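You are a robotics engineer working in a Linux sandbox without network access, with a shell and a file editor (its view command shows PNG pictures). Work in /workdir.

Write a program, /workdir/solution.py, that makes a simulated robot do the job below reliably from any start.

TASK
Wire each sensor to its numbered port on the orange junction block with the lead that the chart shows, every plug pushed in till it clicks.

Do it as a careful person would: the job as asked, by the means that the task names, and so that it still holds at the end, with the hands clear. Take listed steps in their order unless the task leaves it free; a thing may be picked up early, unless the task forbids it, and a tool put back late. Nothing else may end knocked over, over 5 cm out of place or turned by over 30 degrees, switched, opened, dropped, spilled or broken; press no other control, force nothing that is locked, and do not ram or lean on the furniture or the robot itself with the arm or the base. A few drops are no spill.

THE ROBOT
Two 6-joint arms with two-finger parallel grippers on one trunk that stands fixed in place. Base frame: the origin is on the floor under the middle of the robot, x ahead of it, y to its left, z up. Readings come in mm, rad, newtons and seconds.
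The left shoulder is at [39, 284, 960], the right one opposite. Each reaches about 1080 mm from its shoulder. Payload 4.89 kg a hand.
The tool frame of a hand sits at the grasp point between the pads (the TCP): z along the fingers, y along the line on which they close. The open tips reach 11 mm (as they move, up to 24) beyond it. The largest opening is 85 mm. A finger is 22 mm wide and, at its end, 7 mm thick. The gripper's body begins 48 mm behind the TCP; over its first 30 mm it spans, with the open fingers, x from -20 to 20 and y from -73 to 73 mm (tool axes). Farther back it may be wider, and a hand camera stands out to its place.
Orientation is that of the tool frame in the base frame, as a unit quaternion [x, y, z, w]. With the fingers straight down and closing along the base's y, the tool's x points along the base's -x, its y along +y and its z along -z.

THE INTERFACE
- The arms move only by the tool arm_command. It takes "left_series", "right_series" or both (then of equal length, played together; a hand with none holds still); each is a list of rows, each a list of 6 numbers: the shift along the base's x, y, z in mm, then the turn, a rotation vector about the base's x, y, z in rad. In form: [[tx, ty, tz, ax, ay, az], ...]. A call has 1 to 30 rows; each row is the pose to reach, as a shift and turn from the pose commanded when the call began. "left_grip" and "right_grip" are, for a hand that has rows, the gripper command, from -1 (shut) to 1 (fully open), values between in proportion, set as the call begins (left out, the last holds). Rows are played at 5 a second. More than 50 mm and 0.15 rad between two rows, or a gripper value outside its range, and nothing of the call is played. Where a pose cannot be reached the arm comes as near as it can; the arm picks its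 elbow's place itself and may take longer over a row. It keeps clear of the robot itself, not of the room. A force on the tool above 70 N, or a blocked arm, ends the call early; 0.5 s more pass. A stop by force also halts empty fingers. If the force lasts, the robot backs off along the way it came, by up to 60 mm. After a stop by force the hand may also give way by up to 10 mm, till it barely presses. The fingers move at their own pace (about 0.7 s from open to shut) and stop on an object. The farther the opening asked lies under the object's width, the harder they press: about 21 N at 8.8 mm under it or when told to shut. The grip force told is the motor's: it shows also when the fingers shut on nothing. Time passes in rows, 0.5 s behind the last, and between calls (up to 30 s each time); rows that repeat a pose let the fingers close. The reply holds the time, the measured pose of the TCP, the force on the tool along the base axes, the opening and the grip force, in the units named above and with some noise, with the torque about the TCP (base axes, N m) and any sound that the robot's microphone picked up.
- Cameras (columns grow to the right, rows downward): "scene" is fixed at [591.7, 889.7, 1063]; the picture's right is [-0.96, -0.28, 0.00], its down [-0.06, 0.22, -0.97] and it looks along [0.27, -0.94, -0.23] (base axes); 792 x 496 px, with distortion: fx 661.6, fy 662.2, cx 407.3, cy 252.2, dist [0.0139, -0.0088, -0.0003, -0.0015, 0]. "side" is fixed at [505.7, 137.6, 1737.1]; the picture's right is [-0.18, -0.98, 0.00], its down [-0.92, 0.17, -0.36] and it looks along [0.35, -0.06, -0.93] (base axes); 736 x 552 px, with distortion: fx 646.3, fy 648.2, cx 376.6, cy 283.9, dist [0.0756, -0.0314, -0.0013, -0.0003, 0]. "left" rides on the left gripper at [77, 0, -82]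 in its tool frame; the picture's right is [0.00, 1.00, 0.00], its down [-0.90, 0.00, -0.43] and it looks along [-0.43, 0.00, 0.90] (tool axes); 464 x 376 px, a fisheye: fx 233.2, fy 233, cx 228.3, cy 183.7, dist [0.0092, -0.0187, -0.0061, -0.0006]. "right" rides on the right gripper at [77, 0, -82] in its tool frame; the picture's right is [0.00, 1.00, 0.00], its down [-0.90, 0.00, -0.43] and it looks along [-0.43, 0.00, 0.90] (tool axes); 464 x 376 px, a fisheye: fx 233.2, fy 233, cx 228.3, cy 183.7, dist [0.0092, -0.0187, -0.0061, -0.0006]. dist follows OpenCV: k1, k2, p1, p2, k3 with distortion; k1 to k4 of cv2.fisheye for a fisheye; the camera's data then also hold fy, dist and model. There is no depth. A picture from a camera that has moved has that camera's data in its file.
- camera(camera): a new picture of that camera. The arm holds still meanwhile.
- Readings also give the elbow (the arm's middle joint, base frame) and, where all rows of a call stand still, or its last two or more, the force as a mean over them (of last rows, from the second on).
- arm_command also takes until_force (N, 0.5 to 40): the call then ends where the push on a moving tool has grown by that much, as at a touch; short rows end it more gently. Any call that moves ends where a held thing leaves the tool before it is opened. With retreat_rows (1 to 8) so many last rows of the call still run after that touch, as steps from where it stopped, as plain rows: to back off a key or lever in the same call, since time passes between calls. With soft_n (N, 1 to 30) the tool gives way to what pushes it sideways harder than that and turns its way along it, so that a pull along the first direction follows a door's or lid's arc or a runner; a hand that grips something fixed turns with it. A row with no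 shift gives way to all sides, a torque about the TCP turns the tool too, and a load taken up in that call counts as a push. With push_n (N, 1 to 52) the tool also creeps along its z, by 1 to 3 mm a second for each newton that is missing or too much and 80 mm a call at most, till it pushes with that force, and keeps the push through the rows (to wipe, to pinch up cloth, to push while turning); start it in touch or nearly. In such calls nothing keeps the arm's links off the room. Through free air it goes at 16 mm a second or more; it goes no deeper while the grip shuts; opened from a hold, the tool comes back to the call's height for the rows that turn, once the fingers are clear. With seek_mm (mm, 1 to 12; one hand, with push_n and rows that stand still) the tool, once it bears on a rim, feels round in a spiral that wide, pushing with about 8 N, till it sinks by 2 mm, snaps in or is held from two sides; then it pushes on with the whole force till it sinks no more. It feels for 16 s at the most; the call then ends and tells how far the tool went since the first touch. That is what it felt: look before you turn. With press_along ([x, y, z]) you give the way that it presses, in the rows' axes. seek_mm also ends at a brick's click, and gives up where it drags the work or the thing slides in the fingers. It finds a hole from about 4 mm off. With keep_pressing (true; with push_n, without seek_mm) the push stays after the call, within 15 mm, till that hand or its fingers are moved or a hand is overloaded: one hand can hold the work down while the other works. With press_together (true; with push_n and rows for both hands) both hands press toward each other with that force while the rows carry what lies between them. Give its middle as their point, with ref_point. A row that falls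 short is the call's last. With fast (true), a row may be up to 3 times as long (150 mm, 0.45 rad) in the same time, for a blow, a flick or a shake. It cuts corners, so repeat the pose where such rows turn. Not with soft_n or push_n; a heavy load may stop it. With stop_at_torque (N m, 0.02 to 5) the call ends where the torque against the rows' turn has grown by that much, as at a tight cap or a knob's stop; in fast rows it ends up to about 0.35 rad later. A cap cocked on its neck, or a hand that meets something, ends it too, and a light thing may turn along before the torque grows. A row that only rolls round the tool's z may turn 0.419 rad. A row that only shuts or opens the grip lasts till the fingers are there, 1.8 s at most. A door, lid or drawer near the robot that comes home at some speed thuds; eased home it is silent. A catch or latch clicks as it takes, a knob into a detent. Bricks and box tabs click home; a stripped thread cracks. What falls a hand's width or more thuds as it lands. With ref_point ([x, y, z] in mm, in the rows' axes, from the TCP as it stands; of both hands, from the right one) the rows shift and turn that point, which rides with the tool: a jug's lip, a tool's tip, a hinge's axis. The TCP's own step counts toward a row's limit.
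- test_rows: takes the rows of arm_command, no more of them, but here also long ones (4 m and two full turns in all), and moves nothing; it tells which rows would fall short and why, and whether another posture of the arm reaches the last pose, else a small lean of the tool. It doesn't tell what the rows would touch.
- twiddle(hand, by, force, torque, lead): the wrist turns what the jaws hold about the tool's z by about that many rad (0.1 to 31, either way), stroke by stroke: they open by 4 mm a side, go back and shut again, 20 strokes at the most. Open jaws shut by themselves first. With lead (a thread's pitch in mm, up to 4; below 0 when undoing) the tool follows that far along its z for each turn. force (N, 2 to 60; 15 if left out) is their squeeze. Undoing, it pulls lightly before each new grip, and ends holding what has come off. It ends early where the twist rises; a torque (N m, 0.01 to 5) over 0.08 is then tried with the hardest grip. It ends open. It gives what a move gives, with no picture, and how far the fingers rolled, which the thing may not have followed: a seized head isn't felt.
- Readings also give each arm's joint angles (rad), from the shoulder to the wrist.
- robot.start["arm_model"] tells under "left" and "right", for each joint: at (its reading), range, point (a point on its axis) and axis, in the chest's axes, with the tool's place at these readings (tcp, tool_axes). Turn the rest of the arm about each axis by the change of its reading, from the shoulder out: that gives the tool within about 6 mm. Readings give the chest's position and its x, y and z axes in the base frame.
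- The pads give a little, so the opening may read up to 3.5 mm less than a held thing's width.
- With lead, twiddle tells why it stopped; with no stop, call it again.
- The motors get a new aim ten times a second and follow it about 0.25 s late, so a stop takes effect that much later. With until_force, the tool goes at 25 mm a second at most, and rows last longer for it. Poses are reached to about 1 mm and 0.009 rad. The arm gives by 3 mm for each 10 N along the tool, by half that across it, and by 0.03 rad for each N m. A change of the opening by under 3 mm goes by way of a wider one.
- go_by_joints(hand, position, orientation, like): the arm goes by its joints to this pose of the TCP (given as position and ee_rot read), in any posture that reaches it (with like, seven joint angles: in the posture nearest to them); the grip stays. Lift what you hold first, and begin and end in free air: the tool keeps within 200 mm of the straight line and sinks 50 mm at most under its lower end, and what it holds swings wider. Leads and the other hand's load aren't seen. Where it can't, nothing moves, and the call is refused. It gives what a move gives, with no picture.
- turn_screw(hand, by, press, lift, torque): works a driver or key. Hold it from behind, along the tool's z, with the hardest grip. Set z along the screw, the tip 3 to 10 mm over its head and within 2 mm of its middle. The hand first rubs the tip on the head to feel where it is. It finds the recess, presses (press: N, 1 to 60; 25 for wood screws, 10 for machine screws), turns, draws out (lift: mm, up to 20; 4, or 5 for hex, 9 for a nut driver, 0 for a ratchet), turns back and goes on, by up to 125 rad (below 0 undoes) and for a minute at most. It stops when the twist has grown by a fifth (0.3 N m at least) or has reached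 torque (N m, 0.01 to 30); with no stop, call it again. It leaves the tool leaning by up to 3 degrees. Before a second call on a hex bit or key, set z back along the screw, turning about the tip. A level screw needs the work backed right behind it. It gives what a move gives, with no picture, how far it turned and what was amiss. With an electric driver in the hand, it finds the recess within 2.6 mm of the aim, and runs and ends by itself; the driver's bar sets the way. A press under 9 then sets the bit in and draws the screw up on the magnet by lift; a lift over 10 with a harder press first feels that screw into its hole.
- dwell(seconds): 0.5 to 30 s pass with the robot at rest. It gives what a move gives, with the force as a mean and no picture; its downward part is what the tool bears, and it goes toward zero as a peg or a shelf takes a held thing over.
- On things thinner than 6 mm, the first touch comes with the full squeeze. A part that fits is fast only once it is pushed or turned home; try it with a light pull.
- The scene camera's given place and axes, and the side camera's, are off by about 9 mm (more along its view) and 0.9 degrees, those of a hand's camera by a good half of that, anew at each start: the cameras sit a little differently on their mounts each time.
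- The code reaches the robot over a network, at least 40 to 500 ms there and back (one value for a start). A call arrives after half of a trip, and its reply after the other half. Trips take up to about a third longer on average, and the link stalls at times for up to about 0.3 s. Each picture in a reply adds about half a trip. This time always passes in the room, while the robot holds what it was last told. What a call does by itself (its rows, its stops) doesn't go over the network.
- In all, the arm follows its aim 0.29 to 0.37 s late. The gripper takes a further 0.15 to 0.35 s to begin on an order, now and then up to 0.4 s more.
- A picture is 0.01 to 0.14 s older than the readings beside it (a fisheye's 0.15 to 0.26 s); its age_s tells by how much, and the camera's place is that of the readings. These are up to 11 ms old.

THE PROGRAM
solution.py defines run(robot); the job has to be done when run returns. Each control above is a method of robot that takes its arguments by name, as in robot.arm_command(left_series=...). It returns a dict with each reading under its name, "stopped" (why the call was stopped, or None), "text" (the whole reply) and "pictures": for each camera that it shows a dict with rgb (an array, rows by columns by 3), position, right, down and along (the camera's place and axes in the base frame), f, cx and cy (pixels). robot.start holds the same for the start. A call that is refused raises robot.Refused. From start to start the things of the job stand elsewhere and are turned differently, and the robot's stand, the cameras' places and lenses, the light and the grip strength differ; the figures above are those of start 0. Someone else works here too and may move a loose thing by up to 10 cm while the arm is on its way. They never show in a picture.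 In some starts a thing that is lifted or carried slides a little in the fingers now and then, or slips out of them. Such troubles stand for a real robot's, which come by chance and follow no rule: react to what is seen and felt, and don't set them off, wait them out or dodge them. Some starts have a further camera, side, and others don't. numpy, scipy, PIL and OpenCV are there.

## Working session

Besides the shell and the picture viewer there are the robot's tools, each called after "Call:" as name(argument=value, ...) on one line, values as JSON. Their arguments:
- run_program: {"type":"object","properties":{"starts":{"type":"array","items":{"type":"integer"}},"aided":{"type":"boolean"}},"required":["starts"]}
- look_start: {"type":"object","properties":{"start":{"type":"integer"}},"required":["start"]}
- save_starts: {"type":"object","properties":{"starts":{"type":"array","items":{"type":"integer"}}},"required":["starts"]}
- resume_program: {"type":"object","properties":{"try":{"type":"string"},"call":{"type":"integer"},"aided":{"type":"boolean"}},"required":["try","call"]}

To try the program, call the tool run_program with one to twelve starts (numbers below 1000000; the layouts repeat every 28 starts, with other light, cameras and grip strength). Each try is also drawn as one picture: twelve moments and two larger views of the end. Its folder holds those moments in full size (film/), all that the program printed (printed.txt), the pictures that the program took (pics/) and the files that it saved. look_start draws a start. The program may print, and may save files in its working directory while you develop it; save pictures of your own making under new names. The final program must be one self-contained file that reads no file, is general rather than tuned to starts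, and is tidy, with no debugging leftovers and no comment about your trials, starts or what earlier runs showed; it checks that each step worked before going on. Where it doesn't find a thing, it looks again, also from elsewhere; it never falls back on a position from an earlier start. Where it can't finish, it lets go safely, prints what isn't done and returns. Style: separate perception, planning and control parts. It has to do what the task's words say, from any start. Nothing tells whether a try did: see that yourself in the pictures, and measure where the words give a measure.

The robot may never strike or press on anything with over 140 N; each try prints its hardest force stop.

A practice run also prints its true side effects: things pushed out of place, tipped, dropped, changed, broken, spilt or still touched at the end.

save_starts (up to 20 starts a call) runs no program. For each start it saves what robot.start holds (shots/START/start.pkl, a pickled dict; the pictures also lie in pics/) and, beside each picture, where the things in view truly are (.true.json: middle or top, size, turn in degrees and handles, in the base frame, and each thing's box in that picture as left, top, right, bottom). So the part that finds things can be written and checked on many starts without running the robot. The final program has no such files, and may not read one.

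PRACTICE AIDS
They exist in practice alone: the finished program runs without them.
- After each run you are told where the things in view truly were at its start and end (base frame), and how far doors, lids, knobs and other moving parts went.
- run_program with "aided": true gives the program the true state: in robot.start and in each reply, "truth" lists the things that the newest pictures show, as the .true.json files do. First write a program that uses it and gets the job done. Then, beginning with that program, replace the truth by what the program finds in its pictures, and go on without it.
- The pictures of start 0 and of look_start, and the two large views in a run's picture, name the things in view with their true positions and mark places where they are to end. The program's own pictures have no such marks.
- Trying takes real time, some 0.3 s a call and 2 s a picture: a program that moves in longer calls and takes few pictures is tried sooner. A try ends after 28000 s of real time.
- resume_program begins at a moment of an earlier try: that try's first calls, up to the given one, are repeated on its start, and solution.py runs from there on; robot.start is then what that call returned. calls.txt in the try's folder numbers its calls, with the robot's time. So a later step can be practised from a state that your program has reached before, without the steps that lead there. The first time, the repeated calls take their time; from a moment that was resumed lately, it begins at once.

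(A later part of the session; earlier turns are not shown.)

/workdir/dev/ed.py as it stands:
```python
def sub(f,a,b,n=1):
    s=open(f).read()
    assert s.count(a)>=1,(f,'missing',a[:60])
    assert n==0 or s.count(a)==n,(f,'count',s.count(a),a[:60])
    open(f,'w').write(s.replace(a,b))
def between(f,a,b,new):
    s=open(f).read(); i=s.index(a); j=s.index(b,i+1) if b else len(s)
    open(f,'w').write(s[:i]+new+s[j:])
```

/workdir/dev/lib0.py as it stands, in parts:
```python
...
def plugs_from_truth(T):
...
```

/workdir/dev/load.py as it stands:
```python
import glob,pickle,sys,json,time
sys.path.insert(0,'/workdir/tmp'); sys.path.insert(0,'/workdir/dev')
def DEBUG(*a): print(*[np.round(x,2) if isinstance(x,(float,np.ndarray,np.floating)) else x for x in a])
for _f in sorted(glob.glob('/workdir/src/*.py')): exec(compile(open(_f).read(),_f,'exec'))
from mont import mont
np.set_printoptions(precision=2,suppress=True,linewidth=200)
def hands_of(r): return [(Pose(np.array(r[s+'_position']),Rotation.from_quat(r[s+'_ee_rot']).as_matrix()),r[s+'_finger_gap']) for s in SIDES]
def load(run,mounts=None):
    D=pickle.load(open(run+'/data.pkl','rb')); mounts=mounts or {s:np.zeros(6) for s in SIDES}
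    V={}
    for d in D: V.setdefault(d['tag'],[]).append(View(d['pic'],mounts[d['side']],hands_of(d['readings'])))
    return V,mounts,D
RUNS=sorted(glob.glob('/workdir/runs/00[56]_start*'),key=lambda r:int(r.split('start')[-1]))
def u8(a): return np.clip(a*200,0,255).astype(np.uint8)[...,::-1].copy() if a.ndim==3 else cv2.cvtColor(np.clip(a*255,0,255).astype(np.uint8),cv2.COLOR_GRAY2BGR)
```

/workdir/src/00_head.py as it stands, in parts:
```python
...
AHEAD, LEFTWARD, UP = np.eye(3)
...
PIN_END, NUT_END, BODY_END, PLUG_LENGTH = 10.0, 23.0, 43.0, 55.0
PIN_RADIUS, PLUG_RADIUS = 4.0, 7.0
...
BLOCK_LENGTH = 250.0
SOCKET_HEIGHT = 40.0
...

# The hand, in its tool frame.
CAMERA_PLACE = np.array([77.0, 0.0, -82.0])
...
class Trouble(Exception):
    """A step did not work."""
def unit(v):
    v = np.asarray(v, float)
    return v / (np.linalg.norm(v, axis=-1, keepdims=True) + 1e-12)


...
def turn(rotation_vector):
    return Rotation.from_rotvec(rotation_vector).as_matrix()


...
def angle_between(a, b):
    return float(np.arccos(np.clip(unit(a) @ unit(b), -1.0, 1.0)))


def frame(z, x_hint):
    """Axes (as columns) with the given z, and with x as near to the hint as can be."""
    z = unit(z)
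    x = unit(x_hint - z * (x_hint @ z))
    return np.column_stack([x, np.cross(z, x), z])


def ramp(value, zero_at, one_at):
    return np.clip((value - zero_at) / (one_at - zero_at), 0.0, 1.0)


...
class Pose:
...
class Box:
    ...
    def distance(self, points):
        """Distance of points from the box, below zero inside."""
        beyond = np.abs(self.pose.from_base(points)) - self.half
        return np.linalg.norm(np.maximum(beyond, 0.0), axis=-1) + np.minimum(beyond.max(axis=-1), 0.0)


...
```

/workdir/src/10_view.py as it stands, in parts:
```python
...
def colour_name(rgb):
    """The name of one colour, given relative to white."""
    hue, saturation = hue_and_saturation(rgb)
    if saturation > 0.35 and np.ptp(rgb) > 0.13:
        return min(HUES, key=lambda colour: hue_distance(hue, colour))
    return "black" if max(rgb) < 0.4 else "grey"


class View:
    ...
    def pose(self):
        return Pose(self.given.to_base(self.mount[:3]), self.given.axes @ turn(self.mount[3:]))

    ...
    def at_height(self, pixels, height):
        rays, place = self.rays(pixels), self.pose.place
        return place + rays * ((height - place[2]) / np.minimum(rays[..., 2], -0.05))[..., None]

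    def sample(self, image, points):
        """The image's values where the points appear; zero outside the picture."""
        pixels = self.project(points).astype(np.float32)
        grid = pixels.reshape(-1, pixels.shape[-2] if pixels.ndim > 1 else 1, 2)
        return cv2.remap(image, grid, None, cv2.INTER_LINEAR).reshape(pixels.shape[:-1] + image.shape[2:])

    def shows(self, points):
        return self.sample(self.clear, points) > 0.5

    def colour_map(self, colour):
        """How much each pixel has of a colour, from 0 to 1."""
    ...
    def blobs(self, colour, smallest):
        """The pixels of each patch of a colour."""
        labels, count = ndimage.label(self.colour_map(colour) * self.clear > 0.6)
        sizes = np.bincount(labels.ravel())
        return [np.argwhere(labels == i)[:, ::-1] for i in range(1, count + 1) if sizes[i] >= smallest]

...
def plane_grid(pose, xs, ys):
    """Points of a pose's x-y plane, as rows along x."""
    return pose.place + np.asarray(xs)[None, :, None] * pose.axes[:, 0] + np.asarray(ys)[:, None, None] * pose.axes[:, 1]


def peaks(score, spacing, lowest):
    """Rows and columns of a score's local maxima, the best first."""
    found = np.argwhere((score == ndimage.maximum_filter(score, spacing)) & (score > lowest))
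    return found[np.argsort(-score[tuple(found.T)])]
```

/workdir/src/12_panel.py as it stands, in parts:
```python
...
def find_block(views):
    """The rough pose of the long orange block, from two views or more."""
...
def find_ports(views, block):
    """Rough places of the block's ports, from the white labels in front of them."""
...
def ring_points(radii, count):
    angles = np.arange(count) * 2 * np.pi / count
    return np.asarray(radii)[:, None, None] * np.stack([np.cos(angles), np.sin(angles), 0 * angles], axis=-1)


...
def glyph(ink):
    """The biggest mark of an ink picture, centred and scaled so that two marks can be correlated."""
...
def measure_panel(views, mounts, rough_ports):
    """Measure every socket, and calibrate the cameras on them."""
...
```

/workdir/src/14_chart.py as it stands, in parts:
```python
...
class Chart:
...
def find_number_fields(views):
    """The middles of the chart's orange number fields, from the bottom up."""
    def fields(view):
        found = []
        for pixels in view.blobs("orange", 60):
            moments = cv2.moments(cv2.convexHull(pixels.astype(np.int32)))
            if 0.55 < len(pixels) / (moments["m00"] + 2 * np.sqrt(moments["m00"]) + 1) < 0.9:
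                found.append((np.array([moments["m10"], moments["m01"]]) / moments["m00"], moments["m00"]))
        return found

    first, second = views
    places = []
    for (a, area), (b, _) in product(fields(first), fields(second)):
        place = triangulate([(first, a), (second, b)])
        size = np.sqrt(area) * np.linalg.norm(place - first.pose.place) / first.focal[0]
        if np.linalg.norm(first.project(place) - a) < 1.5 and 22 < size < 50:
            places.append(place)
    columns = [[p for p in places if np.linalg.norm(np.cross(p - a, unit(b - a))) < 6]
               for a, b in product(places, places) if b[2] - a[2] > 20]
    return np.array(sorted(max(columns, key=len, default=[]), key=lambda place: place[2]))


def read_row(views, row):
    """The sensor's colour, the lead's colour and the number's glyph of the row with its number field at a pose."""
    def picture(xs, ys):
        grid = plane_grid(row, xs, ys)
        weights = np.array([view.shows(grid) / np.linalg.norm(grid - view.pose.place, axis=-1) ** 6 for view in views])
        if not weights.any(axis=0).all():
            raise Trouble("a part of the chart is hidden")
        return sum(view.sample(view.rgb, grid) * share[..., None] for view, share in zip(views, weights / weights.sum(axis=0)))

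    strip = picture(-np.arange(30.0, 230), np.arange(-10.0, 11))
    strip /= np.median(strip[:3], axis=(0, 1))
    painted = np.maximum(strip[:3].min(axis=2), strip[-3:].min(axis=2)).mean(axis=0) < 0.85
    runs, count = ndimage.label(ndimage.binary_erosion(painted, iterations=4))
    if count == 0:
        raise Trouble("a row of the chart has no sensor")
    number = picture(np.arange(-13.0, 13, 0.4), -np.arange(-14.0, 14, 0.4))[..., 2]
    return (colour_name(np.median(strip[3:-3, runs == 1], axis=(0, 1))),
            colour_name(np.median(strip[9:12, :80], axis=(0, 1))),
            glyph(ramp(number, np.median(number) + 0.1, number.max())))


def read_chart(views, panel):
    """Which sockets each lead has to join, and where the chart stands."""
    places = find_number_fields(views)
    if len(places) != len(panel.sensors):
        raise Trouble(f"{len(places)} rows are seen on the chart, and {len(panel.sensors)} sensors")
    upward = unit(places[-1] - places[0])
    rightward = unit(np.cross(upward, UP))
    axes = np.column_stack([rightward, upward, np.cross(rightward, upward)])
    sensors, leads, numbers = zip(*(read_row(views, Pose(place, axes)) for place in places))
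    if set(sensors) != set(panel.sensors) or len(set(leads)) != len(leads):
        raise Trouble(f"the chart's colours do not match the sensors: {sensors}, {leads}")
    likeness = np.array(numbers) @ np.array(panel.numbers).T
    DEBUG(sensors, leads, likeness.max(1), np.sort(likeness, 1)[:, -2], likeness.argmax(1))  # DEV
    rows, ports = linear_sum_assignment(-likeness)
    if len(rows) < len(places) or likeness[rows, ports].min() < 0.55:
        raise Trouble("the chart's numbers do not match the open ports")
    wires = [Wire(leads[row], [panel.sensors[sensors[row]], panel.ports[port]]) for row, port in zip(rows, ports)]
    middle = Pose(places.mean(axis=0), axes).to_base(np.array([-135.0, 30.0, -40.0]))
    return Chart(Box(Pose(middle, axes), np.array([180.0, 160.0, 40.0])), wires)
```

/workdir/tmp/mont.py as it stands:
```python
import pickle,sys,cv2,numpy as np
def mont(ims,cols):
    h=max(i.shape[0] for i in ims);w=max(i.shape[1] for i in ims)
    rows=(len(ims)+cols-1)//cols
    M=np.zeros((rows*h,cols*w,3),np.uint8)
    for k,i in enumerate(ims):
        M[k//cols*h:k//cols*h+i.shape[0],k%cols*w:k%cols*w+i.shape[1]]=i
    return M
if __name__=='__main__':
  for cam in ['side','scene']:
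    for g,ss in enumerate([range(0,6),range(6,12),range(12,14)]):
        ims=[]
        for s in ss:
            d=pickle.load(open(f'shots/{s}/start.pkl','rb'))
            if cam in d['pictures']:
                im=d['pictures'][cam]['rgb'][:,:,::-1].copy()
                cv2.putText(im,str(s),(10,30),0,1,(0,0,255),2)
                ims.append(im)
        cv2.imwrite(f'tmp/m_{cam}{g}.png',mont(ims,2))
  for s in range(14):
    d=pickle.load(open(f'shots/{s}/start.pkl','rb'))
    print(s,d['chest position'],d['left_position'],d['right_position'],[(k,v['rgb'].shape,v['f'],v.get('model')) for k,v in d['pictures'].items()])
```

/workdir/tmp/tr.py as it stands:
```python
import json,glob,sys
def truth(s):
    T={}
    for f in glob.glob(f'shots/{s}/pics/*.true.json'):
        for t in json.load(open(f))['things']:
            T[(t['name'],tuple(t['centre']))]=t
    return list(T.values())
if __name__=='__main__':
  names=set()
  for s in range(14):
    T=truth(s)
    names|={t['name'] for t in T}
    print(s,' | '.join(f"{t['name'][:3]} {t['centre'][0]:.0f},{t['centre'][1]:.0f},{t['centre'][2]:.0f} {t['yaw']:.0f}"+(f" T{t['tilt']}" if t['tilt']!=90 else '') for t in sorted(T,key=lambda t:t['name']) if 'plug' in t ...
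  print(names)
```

View /workdir/tmp/v.png

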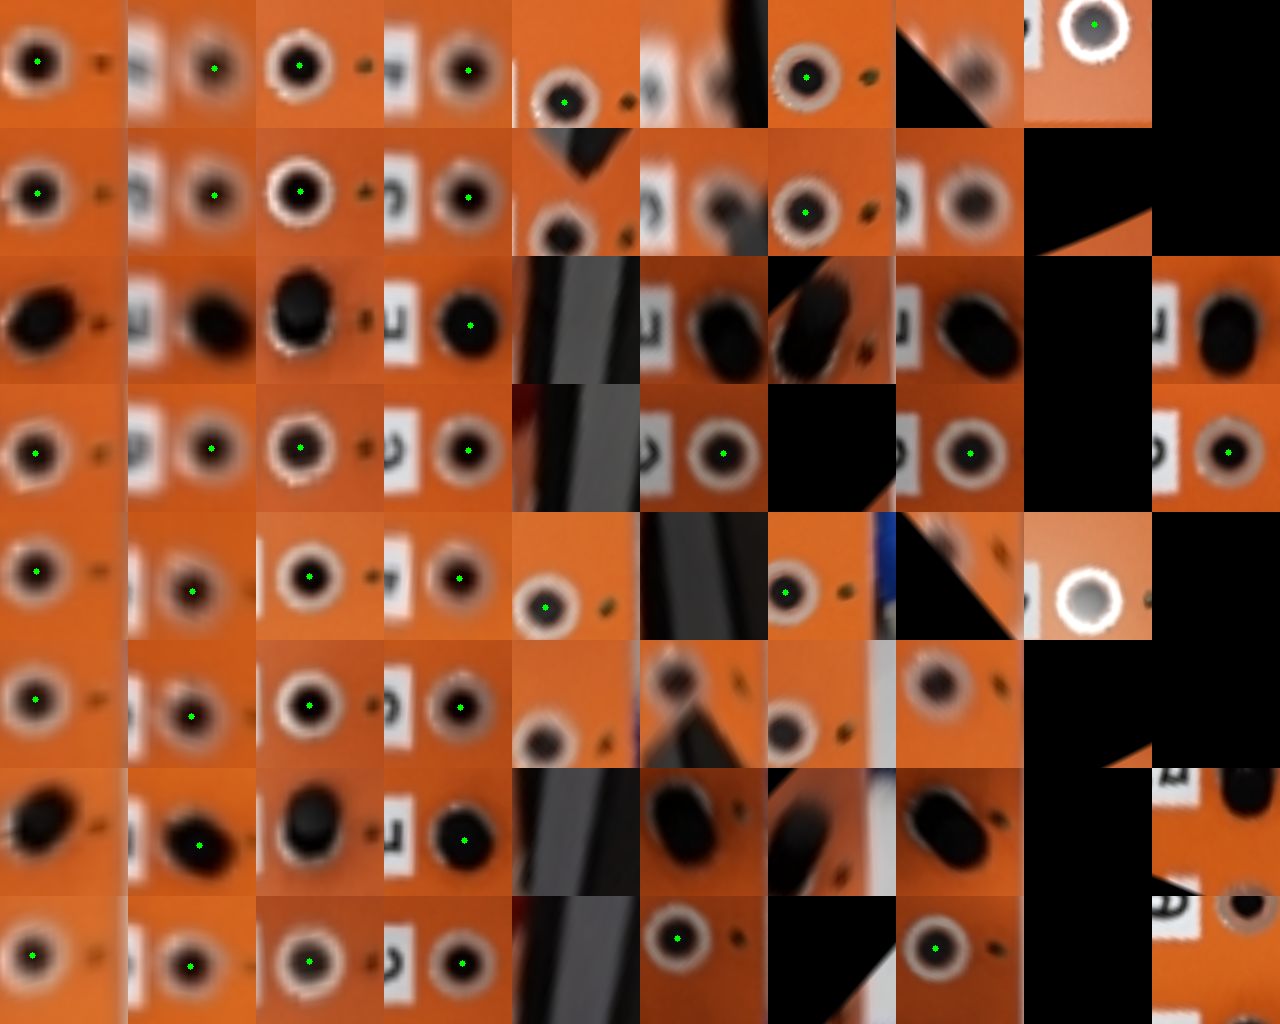

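```bash
cd /workdir; python3 - <<'E'
exec(open('dev/ed.py').read())
f='src/12_panel.py'
between(f,'    places = [grid[row, column] for row, column in peaks(score, 21, 0.15)]','def calibrate','''    return [grid[row, column] for row, column in peaks(score, 41, 0.36)]


''')
E
cat > tmp/t5.py <<'E'
exec(open('dev/load.py').read())
ims=[]
for run in RUNS:
    V,M,D=load(run)
    b=find_block(V['look']); rp=find_ports(V['look']+V['over'],b)
    views=sum([V[k] for k in ['look','over','in','low','out']],[])
    P=measure_panel(views,list(M.values()),rp)
    pickle.dump((M,P),open(run+'/cal0.pkl','wb'))
    pl=find_number_fields(V['chart'])
    if run[-2:] in('t0','t4','11'):
        print(pl)
        u=unit(pl[-1]-pl[0]); r=unit(np.cross(u,UP))
        g=plane_grid(Pose(pl.mean(0),np.column_stack([r,u,np.cross(r,u)])),np.arange(-380,84,1),-np.arange(-200,176,1))
        ims+=[u8(V['chart'][1].sample(V['chart'][1].rgb,g))]+[u8(v.rgb*(.6+.4*v.clear[...,None])+(v.colour_map('orange')>.6)[...,None]*[0,0,.8])[::-1,::-1] for v in V['chart']]
cv2.imwrite('tmp/v.png',mont(ims,3))
E
python3 tmp/t5.py | grep -v ^calib
```

```text
[[1076.82 -189.92  773.81]
 [1099.25 -194.56  813.07]
 [1124.7  -200.78  850.11]
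 [1144.93 -204.94  890.85]
 [1165.92 -208.99  930.58]]
[[1102.15  -64.27  762.19]
 [1151.87  -73.62  843.38]
 [1198.98  -83.87  927.37]]
[[1032.21 -240.42  763.88]
 [1068.77 -235.65  852.78]
 [1090.7  -236.05  891.75]
 [1114.04 -236.39  931.02]]
```

View /workdir/tmp/v.png

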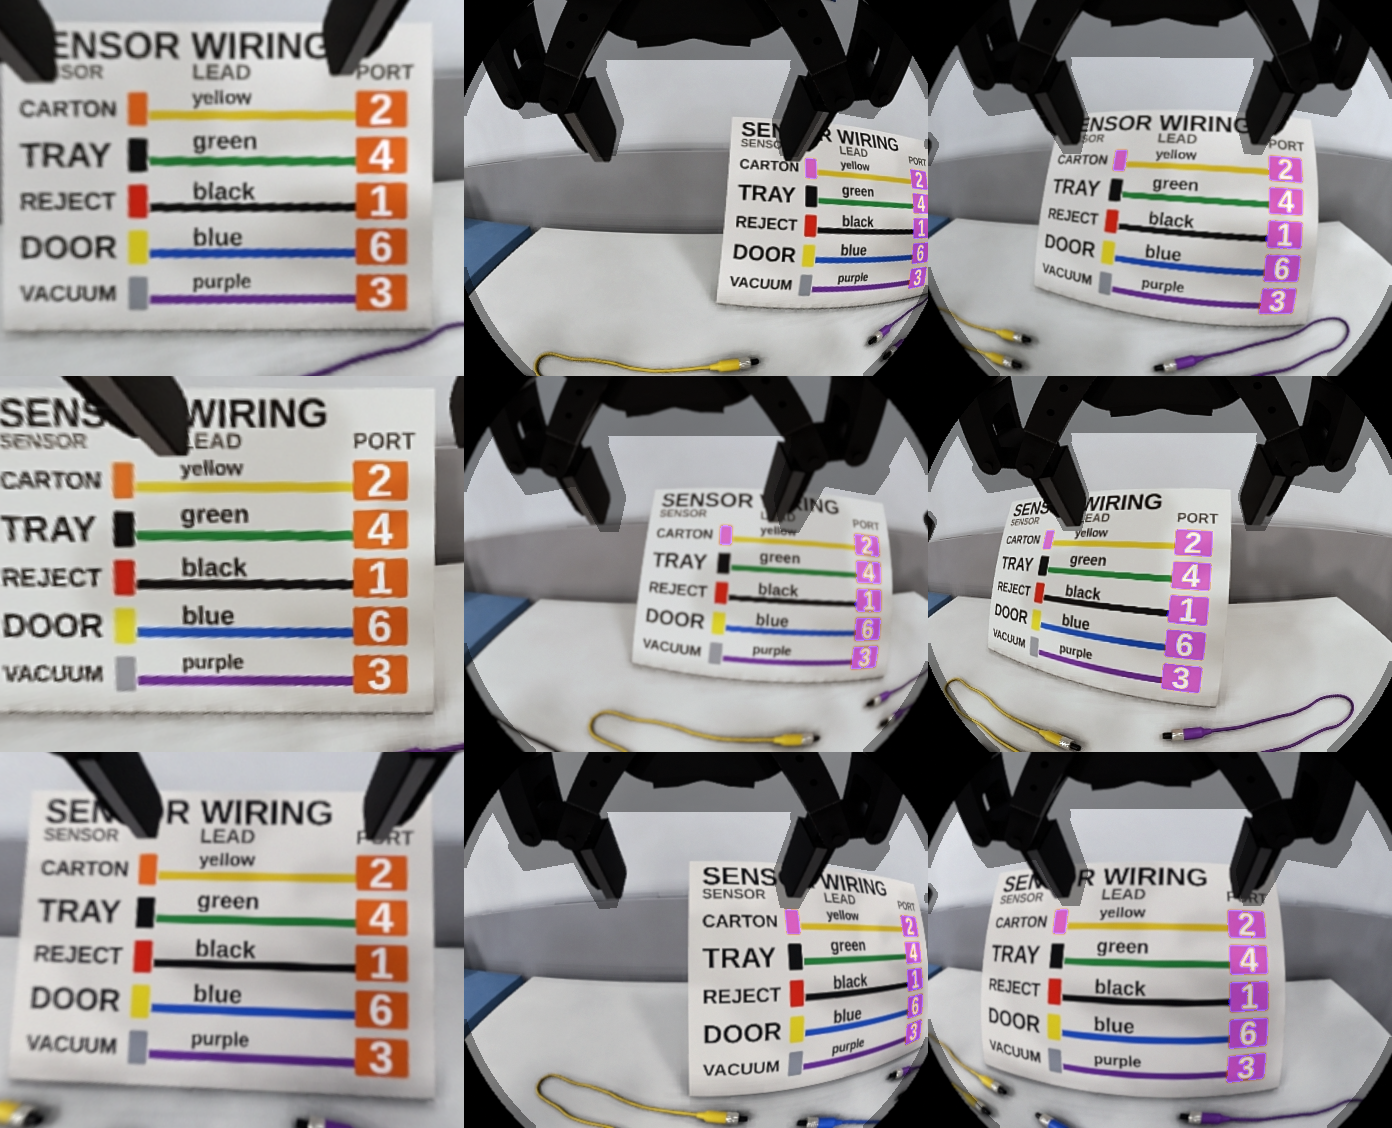

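```bash
cd /workdir; python3 - <<'E'
exec(open('dev/ed.py').read())
f='src/14_chart.py'
between(f,'    def fields(view):','    first, second = views','''    def fields(view):
        hulls = [cv2.moments(cv2.convexHull(pixels.astype(np.int32))) for pixels in view.blobs("orange", 100)]
        return [(np.array([hull["m10"], hull["m01"]]) / hull["m00"], hull["m00"]) for hull in hulls if hull["m00"]]

''')
sub(f,'< 1.5 and 22 < size < 50','< 2 and 25 < size < 55')
sub('src/10_view.py','''        labels, count = ndimage.label(self.colour_map(colour) * self.clear > 0.6)''','''        mask = self.colour_map(colour) * self.clear > 0.6
        labels, count = ndimage.label(ndimage.binary_closing(mask, np.ones((1, 9))))''')
between(f,'def read_row','def read_chart','''def chart_pose(views, places):
    """The frame of the chart's face at its column of number fields, swung about it till both views agree."""
    upward = unit(places[-1] - places[0])
    rightward = unit(np.cross(upward, UP))
    axes = np.column_stack([rightward, upward, np.cross(rightward, upward)])

    def agreement(pose):
        grid = plane_grid(pose, np.arange(-360.0, 30, 2), np.arange(-110.0, 110, 2))
        shown = views[0].shows(grid) & views[1].shows(grid)
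        a, b = (cv2.GaussianBlur(view.sample(view.rgb.min(axis=2), grid), (0, 0), 1.5)[shown] for view in views)
        return unit(a - a.mean()) @ unit(b - b.mean())

    return max((Pose(places.mean(axis=0), turn(swing * UP) @ axes) for swing in np.arange(-0.2, 0.2, 0.008)), key=agreement)


def read_row(views, row):
    """The sensor's colour, the lead's colour and the number's glyph of the row with its number field at a pose."""
    def picture(xs, ys):
        grid = plane_grid(row, xs, ys)
        weights = np.array([view.shows(grid) / np.linalg.norm(grid - view.pose.place, axis=-1) ** 12 for view in views])
        if not weights.any(axis=0).all():
            raise Trouble("a part of the chart is hidden")
        shares = weights / weights.sum(axis=0)
        return sum(view.sample(view.rgb, grid) * share[..., None] for view, share in zip(views, shares))

    strip = picture(-np.arange(35.0, 280), np.arange(-13.0, 14))
    strip /= np.median(strip[-6:], axis=(0, 1))
    paleness = strip.min(axis=2)
    line = np.argmin(ndimage.uniform_filter1d(paleness[:, :40].mean(axis=1), 5))
    swatches, count = ndimage.label(ndimage.binary_erosion(paleness[3:-3].max(axis=0) < 0.85, iterations=5))
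    if count == 0:
        raise Trouble("a row of the chart has no sensor")
    number = picture(np.arange(-16.0, 16, 0.5), -np.arange(-15.5, 15.6, 0.5))[..., 2]
    number -= np.minimum(number[:, :4], number[:, -4:]).mean(axis=1, keepdims=True)
    return (colour_name(np.median(strip[4:-4, swatches == count], axis=(0, 1))),
            colour_name(np.median(strip[line, :40], axis=0)),
            glyph(ramp(number, 0.1, number.max())))


''')
between(f,'    upward = unit(places[-1] - places[0])\n    rightward = unit(np.cross(upward, UP))\n    axes = np.column_stack([rightward, upward, np.cross(rightward, upward)])\n    sensors','    if set(sensors)','''    face = chart_pose(views, places)
    sensors, leads, numbers = zip(*(read_row(views, Pose(place, face.axes)) for place in places))
''')
between(f,'    middle = Pose(places.mean(axis=0), axes).to_base',None,'''    return Chart(Box(Pose(face.to_base(CHART_MIDDLE), face.axes), CHART_HALF_SIZE), wires)


''')
sub('src/00_head.py','# The hand, in its','''# The room that the chart takes up, from the middle of its number fields.
CHART_MIDDLE, CHART_HALF_SIZE = np.array([-165.0, 25.0, -40.0]), np.array([220.0, 160.0, 40.0])

# The hand, in its''')
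E
cat > src/16_plug.py <<'E'
# ---- Plugs and cables ----------------------------------------------------------------

@dataclass
class Plug:
    colour: str
    middle: np.ndarray
    axis: np.ndarray
    likeness: float = 0.0

    def point(self, from_tip):
        return self.middle + np.multiply.outer(PLUG_LENGTH / 2 - from_tip, self.axis)

    @property
    def tip(self):
        return self.point(0.0)

    def to_base(self, pose):
        return Plug(self.colour, pose.to_base(self.middle), pose.axes @ self.axis, self.likeness)

    def from_base(self, pose):
        return Plug(self.colour, pose.from_base(self.middle), self.axis @ pose.axes, self.likeness)


def plug_pattern():
    """Spots on and beside a plug, as rows of: distance from the tip, radius there, offset to the side,
    and the weights with which the lead's colour and black speak for a plug at that spot."""
    def spots(lengths, radius, offsets, colour, black):
        cells = [(length, radius, s * offset) for length, offset, s in product(lengths, offsets, (-1, 1))]
        return [(*cell, colour / len(cells), black / len(cells)) for cell in cells]

    body, relief, pin = (25.5, 29, 33, 37, 41), (49, 52, 54), (2, 4.5, 7)
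    return np.array(
        spots(body, PLUG_RADIUS, (1.5, 4.0), 0.20, 0)
        + spots(body, PLUG_RADIUS, (5.7,), 0.20, 0)
        + spots(body, 0, (8.3, 9.5), -0.36, 0)
        + spots((NUT_END + 1.4,), PLUG_RADIUS, (1.5, 4.5), 0.14, 0)
        + spots((NUT_END - 1.4, NUT_END - 4), PLUG_RADIUS, (1.5, 4.5), -0.22, 0)
        + spots(relief, 4.0, (2.6,), 0.14, 0)
        + spots(relief, 0, (5.6,), -0.14, 0)
        + spots(pin, PIN_RADIUS, (0.8, 2.7), 0, 0.24)
        + spots((PIN_END - 1.4,), PLUG_RADIUS, (1.5,), 0, 0.08)
        + spots((PIN_END + 1.6, PIN_END + 5), PLUG_RADIUS, (1.5,), -0.05, -0.10)
        + spots(pin[:2], 0, (5.4,), 0, -0.14)
        + spots((-3.0,), 0, (1.5,), -0.05, -0.08))


PLUG_PATTERN = plug_pattern()


def pattern_points(middles, axes, sights):
    """Where the pattern's spots lie for each of many plugs, seen along the given sight lines."""
    from_tip, radius, offset = PLUG_PATTERN.T[:3]
    sideways = unit(np.cross(axes, sights))
    local = np.column_stack([PLUG_LENGTH / 2 - from_tip, offset, np.sqrt(np.maximum(radius ** 2 - offset ** 2, 0))])
    return middles[:, None] + local @ np.stack([axes, sideways, np.cross(axes, sideways)], axis=1)


def plug_likeness(view, maps, middles, axes):
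    """How much each of many plugs agrees with a view's maps of the lead's colour and of black."""
    values = view.sample(maps, pattern_points(middles, axes, middles - view.pose.place))
    return (values * PLUG_PATTERN[:, 3:]).sum(axis=(1, 2))


def plug_maps(view, colour, masked=True):
    maps = np.dstack([view.colour_map(colour), view.colour_map("black")])
    return maps * view.clear[..., None] if masked else maps


def climb(score, spread, rounds=9, count=160):
    """The offsets from zero that give the highest score, by sampling ever closer round the best ones."""
    random = np.random.default_rng(0)
    best, shape = np.zeros(len(spread)), np.diag(np.square(spread))
    for _ in range(rounds):
        offsets = np.vstack([best, random.multivariate_normal(best, shape, count)])
        leaders = offsets[np.argsort(-score(offsets))[:count // 10]]
        shape = 0.25 * shape + 0.75 * (leaders - best).T @ (leaders - best) / len(leaders)
        best = leaders[:count // 20].mean(axis=0)
    return best


def fit_plug(views, plug, lowest, spread=2.5):
    """The plug near a guess that agrees best with the views, and has no part of its axis under a height."""
    outline = plug.point(np.array([0.0, PLUG_LENGTH / 2, PLUG_LENGTH]))
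    views = [view for view in views if view.shows(outline).all()]
    if not views:
        return Plug(plug.colour, plug.middle, plug.axis)
    sights = np.array([plug.middle - view.pose.place for view in views])
    shares = (1 - (unit(sights) @ plug.axis) ** 2) / (sights ** 2).sum(axis=1)
    maps = [plug_maps(view, plug.colour) for view in views]
    across = frame(plug.axis, UP if abs(plug.axis[2]) < 0.9 else AHEAD)[:, :2]

    def poses(offsets):
        middles, axes = plug.middle + offsets[:, :3], unit(plug.axis + offsets[:, 3:] @ across.T)
        middles[:, 2] = np.maximum(middles[:, 2], lowest + 16 * np.abs(axes[:, 2]))
        return middles, axes

    def likeness(offsets):
        return sum(share * plug_likeness(view, both, *poses(offsets))
                   for view, both, share in zip(views, maps, shares / shares.sum()))

    def score(offsets):
        return likeness(offsets) - 0.05 * np.minimum(np.abs(poses(offsets)[1][:, 2]), 0.3)

    best = climb(score, [spread, spread, spread, 0.12, 0.12])[None]
    middles, axes = poses(best)
    return Plug(plug.colour, middles[0], axes[0], float(likeness(best)[0]))


def plug_guesses(view, others, colour, bench):
    """Plugs that one view suggests: level ones at the thick spots of the colour, at the height the others bear out."""
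    maps = plug_maps(view, colour)
    floor = Pose(bench.panel.block.place + UP * (PLUG_RADIUS - SOCKET_HEIGHT), bench.panel.block.axes)
    grid = plane_grid(floor, np.arange(-700.0, 700, 2), np.arange(-220.0, 440, 2))
    thickness = cv2.GaussianBlur(view.sample(maps[..., 0], grid), (0, 0), 2.0)
    spots = peaks(thickness - cv2.GaussianBlur(thickness, (0, 0), 6.0), 7, 0.25)[:40]
    headings = ring_points([1.0], 30)[0]
    axes = np.repeat(headings, 4, axis=0)
    ahead = axes * np.tile([1.0, 5.0, 9.0, 13.0], len(headings))[:, None]
    rises = np.arange(0.0, 70, 2.5)
    for row, column in spots:
        middles = grid[row, column] + ahead
        likeness = plug_likeness(view, maps, middles, axes)
        best = np.argmax(likeness)
        if likeness[best] < 0.22:
            continue
        sight = view.pose.place - middles[best]
        places = middles[best] + np.outer(rises, sight / sight[2])
        support = sum(np.maximum(plug_likeness(other, plug_maps(other, colour), places, np.tile(axes[best], (len(rises), 1))), 0)
                      for other in others)
        yield Plug(colour, places[np.argmax(support - 0.001 * rises)], axes[best], likeness[best])


def find_plugs(views, colour, bench):
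    """The loose plugs of a colour, the surest first."""
    guesses = [guess for view in views
               for guess in plug_guesses(view, [other for other in views if other is not view], colour, bench)]
    tried, found = [], []
    for guess in sorted(guesses, key=lambda plug: -plug.likeness):
        if len(tried) < 8 and bench.is_free(guess.point(33.0)) and not any(
                np.linalg.norm(guess.middle - old.middle) < 7 and guess.axis @ old.axis > 0.9 for old in tried):
            tried.append(guess)
    for plug in sorted((fit_plug(views, guess, bench.plug_height - 1.0) for guess in tried), key=lambda p: -p.likeness):
        if plug.likeness > FOUND and all(np.linalg.norm(plug.middle - old.middle) > 12 for old in found):
            found.append(plug)
    return found


def cable_points(views, colour, bench):
    """Points in the room at which all the views that show them see a lead's colour."""
    maps = [cv2.dilate(view.colour_map(colour), np.ones((2, 2))) for view in views]
    heights = bench.panel.table_height + np.arange(2.0, 150, 2.5)
    clouds = []
    for view in views:
        pixels = np.argwhere(view.colour_map(colour) * view.clear > 0.55)[:, ::-1]
        pixels = pixels[bench.is_near(view.at_height(pixels, heights[0]))]
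        pixels = pixels[::len(pixels) // 3000 + 1]
        if len(pixels) == 0:
            continue
        points = view.at_height(pixels[:, None], heights)
        shown = np.array([other.shows(points) for other in views if other is not view])
        values = np.array([other.sample(image, points) for other, image in zip(views, maps) if other is not view])
        support = ((np.minimum(values, 0.6) - 0.35) * shown).sum(axis=0) - 0.0005 * (heights - heights[0])
        best = (np.arange(len(pixels)), support.argmax(axis=1))
        clouds.append(points[best][(support[best] > 0.3) | ((support[best] > 0.15) & (best[1] < 4))])
    cloud = np.vstack(clouds) if clouds else np.empty((0, 3))
    cloud = cloud[bench.is_free(cloud)]
    cloud = cloud[np.unique(np.rint(cloud / 2.5), axis=0, return_index=True)[1]]
    return cloud[cKDTree(cloud).query_ball_point(cloud, 6.0, return_length=True) > 5]


FOUND = 0.1


@dataclass
class Bench:
    """What is known of the things on the table."""
    panel: Panel
    chart: Chart
    seated: list = field(default_factory=list)
    loose: list = field(default_factory=list)
    cables: dict = field(default_factory=dict)

    @property
    def plug_height(self):
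        return self.panel.table_height + PLUG_RADIUS

    @property
    def housings(self):
        """Boxes round the block, its caps, the sensors and the plate under them."""
        def box(place, shift, half):
            return Box(Pose(place + axes @ shift, axes), np.array(half, float))

        block, axes = self.panel.block, self.panel.block.axes
        along = block.from_base(self.panel.sockets)[:, 0]
        return [box(block.place, (0, -7, -20), (BLOCK_LENGTH / 2, 31, 20)),
                box(block.place, ((along.min() + along.max()) / 2, -17, -40), (np.ptp(along) / 2 + 58, 48, 6)),
                *(box(cap, (0, 0, 5), (8, 8, 5)) for cap in self.panel.caps),
                *(box(socket, (0, -6, -20), (15, 22, 20)) for socket in self.panel.sensors.values())]

    def is_near(self, points):
        local = self.panel.block.from_base(points)
        return (np.abs(local[..., 0]) < 700) & (local[..., 1] > -220) & (local[..., 1] < 440)

    def is_free(self, points):
        """Whether points lie outside the housings and the chart."""
        clear = [box.distance(points) > 1.5 for box in self.housings]
        return np.all(clear, axis=0) & (self.chart.board.distance(points) > 4)


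E
cat > tmp/t4.py <<'E'
exec(open('dev/load.py').read())
from lib0 import plugs_from_truth
from tr import truth
ims=[]
for run in RUNS:
    M,P=pickle.load(open(run+'/cal0.pkl','rb'))
    V,M,D=load(run,M); print('==',run[-10:],end=' '); t=time.time()
    try: C=read_chart(V['chart'],P)
    except Trouble as e: print(e); continue
    pickle.dump((M,P,C),open(run+'/cal.pkl','wb'))
    B=Bench(P,C); T=plugs_from_truth(truth(int(run.split('start')[-1])))
    views=V['look']+V['over']; t=time.time(); o=[]
    for w in C.wires:
        o.append(w.colour[:3])
        for p in find_plugs(views,w.colour,B)[:3]:
            c,tip,a=min((x for x in T if x[0]==w.colour),key=lambda x:np.linalg.norm(x[1]-p.tip))
            e=p.middle-(tip-27.5*a)
            o.append(f'{p.likeness:.2f}:'+(f'{e@a:.1f},{np.cross(a,e)[2]:.1f},{e[2]:.1f},{np.degrees(angle_between(a,p.axis)):.0f}d' if np.linalg.norm(e)<12 else 'X'))
    print(*o,round(time.time()-t,1))
E
python3 tmp/t4.py | sed "s/('grey', 'yellow', 'red', 'black', 'orange') ('purple', 'blue', 'black', 'green', 'yellow')/ok/"
```

```text
== 005_start0 a row of the chart has no sensor
== 006_start1 ok [0.98 0.98 0.98 0.97 0.99] [0.68 0.47 0.71 0.43 0.67] [2 4 0 3 1]
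pur 0.71:-0.5,-0.2,0.4,3d 0.70:0.1,-0.8,-0.9,3d 0.23:X blu 0.74:-0.1,-0.2,-0.3,61d 0.67:-0.1,-0.9,-0.2,3d 0.45:X bla 0.77:-1.8,0.0,0.2,6d 0.64:-1.9,0.1,0.6,7d 0.38:X gre 0.69:-0.1,-0.1,-0.9,2d 0.67:-0.4,-0.1,-1.0,3d yel 0.76:-1.5,-0.6,0.6,7d 0.73:-1.8,-0.5,0.8,9d 0.33:X 2.0
== 006_start3 0 rows are seen on the chart, and 5 sensors
== 006_start4 ok [0.92 0.99 0.95 0.95 0.96] [0.64 0.39 0.7  0.4  0.51] [2 4 0 3 1]
pur 0.74:0.4,-1.5,-0.4,3d 0.68:-0.1,-1.1,-0.4,3d 0.11:X blu 0.75:-0.4,0.1,0.5,5d 0.74:0.1,0.1,0.5,5d 0.24:X bla 0.74:-2.5,-0.7,0.7,5d 0.71:-2.7,-0.1,0.0,4d 0.36:X gre 0.67:0.1,-0.8,-0.4,2d 0.55:0.7,-0.8,-0.3,2d yel 0.55:-2.3,-0.6,0.5,5d 0.55:X 0.29:X 1.8
== 006_start5 ok [0.97 0.95 0.97 0.96 0.98] [0.67 0.5  0.61 0.44 0.68] [2 4 0 3 1]
pur 0.76:-0.9,-0.3,0.4,7d 0.75:-0.9,-0.3,0.2,6d blu 0.77:-0.3,-0.3,-0.1,4d 0.77:-0.2,0.4,0.2,5d 0.26:X bla 0.83:-1.3,0.3,-0.3,2d 0.76:-1.8,0.0,-0.1,3d 0.38:X gre 0.67:-0.2,-0.7,-0.1,2d 0.57:-0.5,-0.4,0.5,4d yel 0.68:X 0.66:-1.9,-1.3,1.4,1d 0.60:-1.2,-0.7,0.7,5d 1.8
== 006_start6 ok [0.97 0.96 0.97 0.96 0.94] [0.7  0.48 0.67 0.41 0.65] [2 4 0 3 1]
pur 0.71:-1.5,-0.4,-0.6,3d 0.65:-1.5,-0.4,-0.3,4d 0.32:X blu 0.79:-0.6,-0.5,-0.3,5d 0.73:-1.6,-0.4,-0.1,4d 0.31:X bla 0.85:-1.0,0.2,-0.1,3d 0.80:-1.6,0.7,0.1,4d 0.32:X gre 0.68:-1.2,0.9,-0.6,2d 0.66:-1.8,-0.1,-0.5,2d yel 0.72:-0.1,0.1,-0.0,1d 0.69:-0.5,0.2,0.6,3d 0.34:X 1.8
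== 005_start8 ok [0.99 0.98 0.96 0.97 0.97] [0.66 0.45 0.56 0.39 0.64] [2 4 0 3 1]
pur 0.75:-2.5,-0.8,0.4,4d 0.74:-2.0,0.4,0.4,2d 0.27:X blu 0.77:-0.9,-0.6,0.3,6d 0.76:-1.0,-1.0,0.2,6d 0.40:X bla 0.60:-2.1,0.3,1.5,10d 0.36:X 0.28:X gre 0.76:-2.4,-0.5,-0.4,2d 0.75:-1.5,-0.2,-0.1,2d yel 0.67:-1.4,-2.7,3.3,2d 0.67:0.0,0.5,0.3,4d 0.44:X 1.2
== 006_start9 ok [0.97 0.95 0.97 0.91 0.95] [0.67 0.46 0.7  0.45 0.64] [2 4 0 3 1]
pur 0.72:0.2,3.6,2.7,3d 0.68:-0.6,1.9,0.6,1d blu 0.80:-2.8,1.6,2.2,4d 0.73:-3.5,3.9,4.1,8d 0.33:X bla 0.66:-1.6,-1.2,1.1,14d 0.39:-1.9,-0.8,0.7,11d 0.32:X gre 0.68:0.3,1.2,-0.2,2d 0.58:0.7,2.1,0.7,2d yel 0.78:X 0.76:-0.9,-2.2,0.9,9d 0.68:-0.7,-1.3,1.0,9d 1.3
== 06_start10 ok [0.97 0.98 0.98 0.95 0.9 ] [0.62 0.42 0.65 0.4  0.67] [2 4 0 3 1]
pur 0.77:-2.7,-0.7,-0.9,3d 0.76:-2.7,-0.5,-0.5,1d 0.27:X blu 0.72:-1.0,-0.1,-0.0,5d 0.71:-1.9,-0.3,0.2,6d 0.36:X bla 0.77:-1.4,0.2,0.4,7d 0.71:-1.0,-0.1,0.5,6d 0.34:X gre 0.70:-2.4,1.0,-0.2,3d 0.61:-3.0,-0.3,0.1,4d yel 0.66:-0.2,-0.8,0.7,1d 0.62:0.1,0.4,0.0,4d 0.28:X 1.8
== 06_start11 ok [0.97 0.98 0.96 0.97 0.98] [0.68 0.47 0.66 0.45 0.64] [2 4 0 3 1]
pur 0.71:-3.1,-0.2,-0.5,2d 0.67:-2.6,0.4,-0.4,2d 0.21:X blu 0.68:-2.3,-0.3,-0.1,3d 0.65:-2.1,0.1,-0.3,3d 0.33:X bla 0.77:0.1,0.5,-0.3,1d 0.77:0.4,0.7,-0.5,1d 0.29:X gre 0.68:-2.6,-0.2,-0.5,0d 0.61:-2.5,0.7,-0.1,2d yel 0.75:0.4,-2.1,3.4,2d 0.72:0.9,1.2,0.2,4d 0.21:X 1.7
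```

```bash
cd /workdir; cat > tmp/t5.py <<'E'
exec(open('dev/load.py').read())
from lib0 import plugs_from_truth
from tr import truth
acc={}
for run in RUNS:
    M,P=pickle.load(open(run+'/cal0.pkl','rb'))
    V,M,D=load(run,M)
    for c,tip,a in plugs_from_truth(truth(int(run.split('start')[-1]))):
        if abs(a[2])>1e-6: continue
        for v in sum(V.values(),[]):
            s=tip-27*a-v.pose.place
            if np.linalg.norm(s)<300 and abs(unit(s)@a)<.3 and v.shows(np.array([tip,tip-55*a])).all():
                side=unit(np.cross(a,s)); side*=np.sign(side[2]+1e-9)
                g=plane_grid(Pose(tip,np.column_stack([-a,side,side])),np.arange(-8,66,.125),np.arange(-12,12,.125))
                acc.setdefault(c,[]).append(np.dstack([v.sample(v.rgb,g),v.sample(v.colour_map(c),g),v.sample(v.colour_map('black'),g)]))
ims=[]
for c,L in acc.items():
    m=np.mean(L,0); im=np.hstack([u8(m[...,:3]),u8(m[...,3]),u8(m[...,4])])
    for k in range(3):
        for x in [0,10,23,43,55]: cv2.line(im,(k*592+(x+8)*8,0),(k*592+(x+8)*8,200),(0,0,255),1)
        for y in [-7,7]: cv2.line(im,(0,(y+12)*8),(3000,(y+12)*8),(0,0,255),1)
    ims.append(im); print(c,len(L))
cv2.imwrite('tmp/v.png',cv2.resize(np.vstack(ims),None,fx=.75,fy=.75,interpolation=cv2.INTER_AREA))
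for run in RUNS[3:5]:
    M,P,C=pickle.load(open(run+'/cal.pkl','rb')); V,M,D=load(run,M)
    for p in find_plugs(V['look']+V['over'],'yellow',Bench(P,C)): print(P.block.from_base(p.middle),p.axis,round(p.likeness,2))
E
python3 tmp/t5.py
```

```text
yellow 7
green 31
black 35
purple 22
blue 8
[-11.03 146.77 -33.12] [-0.18 -0.98 -0.05] 0.55
[ -8.59 160.03  -1.93] [ 0.02 -0.98 -0.2 ] 0.55
[-183.97  171.14  -34.  ] [-0.85 -0.53  0.  ] 0.29
[-158.57  168.13  -33.23] [-0.67  0.74  0.04] 0.29
[248.33 -39.25   5.76] [-0.98 -0.1   0.18] 0.18
[-57.49 153.3  -26.  ] [ 0.53 -0.85  0.  ] 0.1
[ -9.56 163.58 -22.27] [ 0.27 -0.96 -0.01] 0.68
[ -6.1  172.92 -31.95] [ 0.25 -0.97  0.01] 0.66
[  1.5  219.69 -32.6 ] [ 0.17 -0.98  0.09] 0.6
[-122.76  139.46  -33.1 ] [-0.8   0.6   0.06] 0.33
[-140.9   132.95  -33.88] [-0.52  0.85  0.01] 0.32
[251.69 -19.99 -19.14] [-0.94  0.01 -0.35] 0.31
[227.48   8.28 -28.47] [-0.34  0.94 -0.03] 0.23
```

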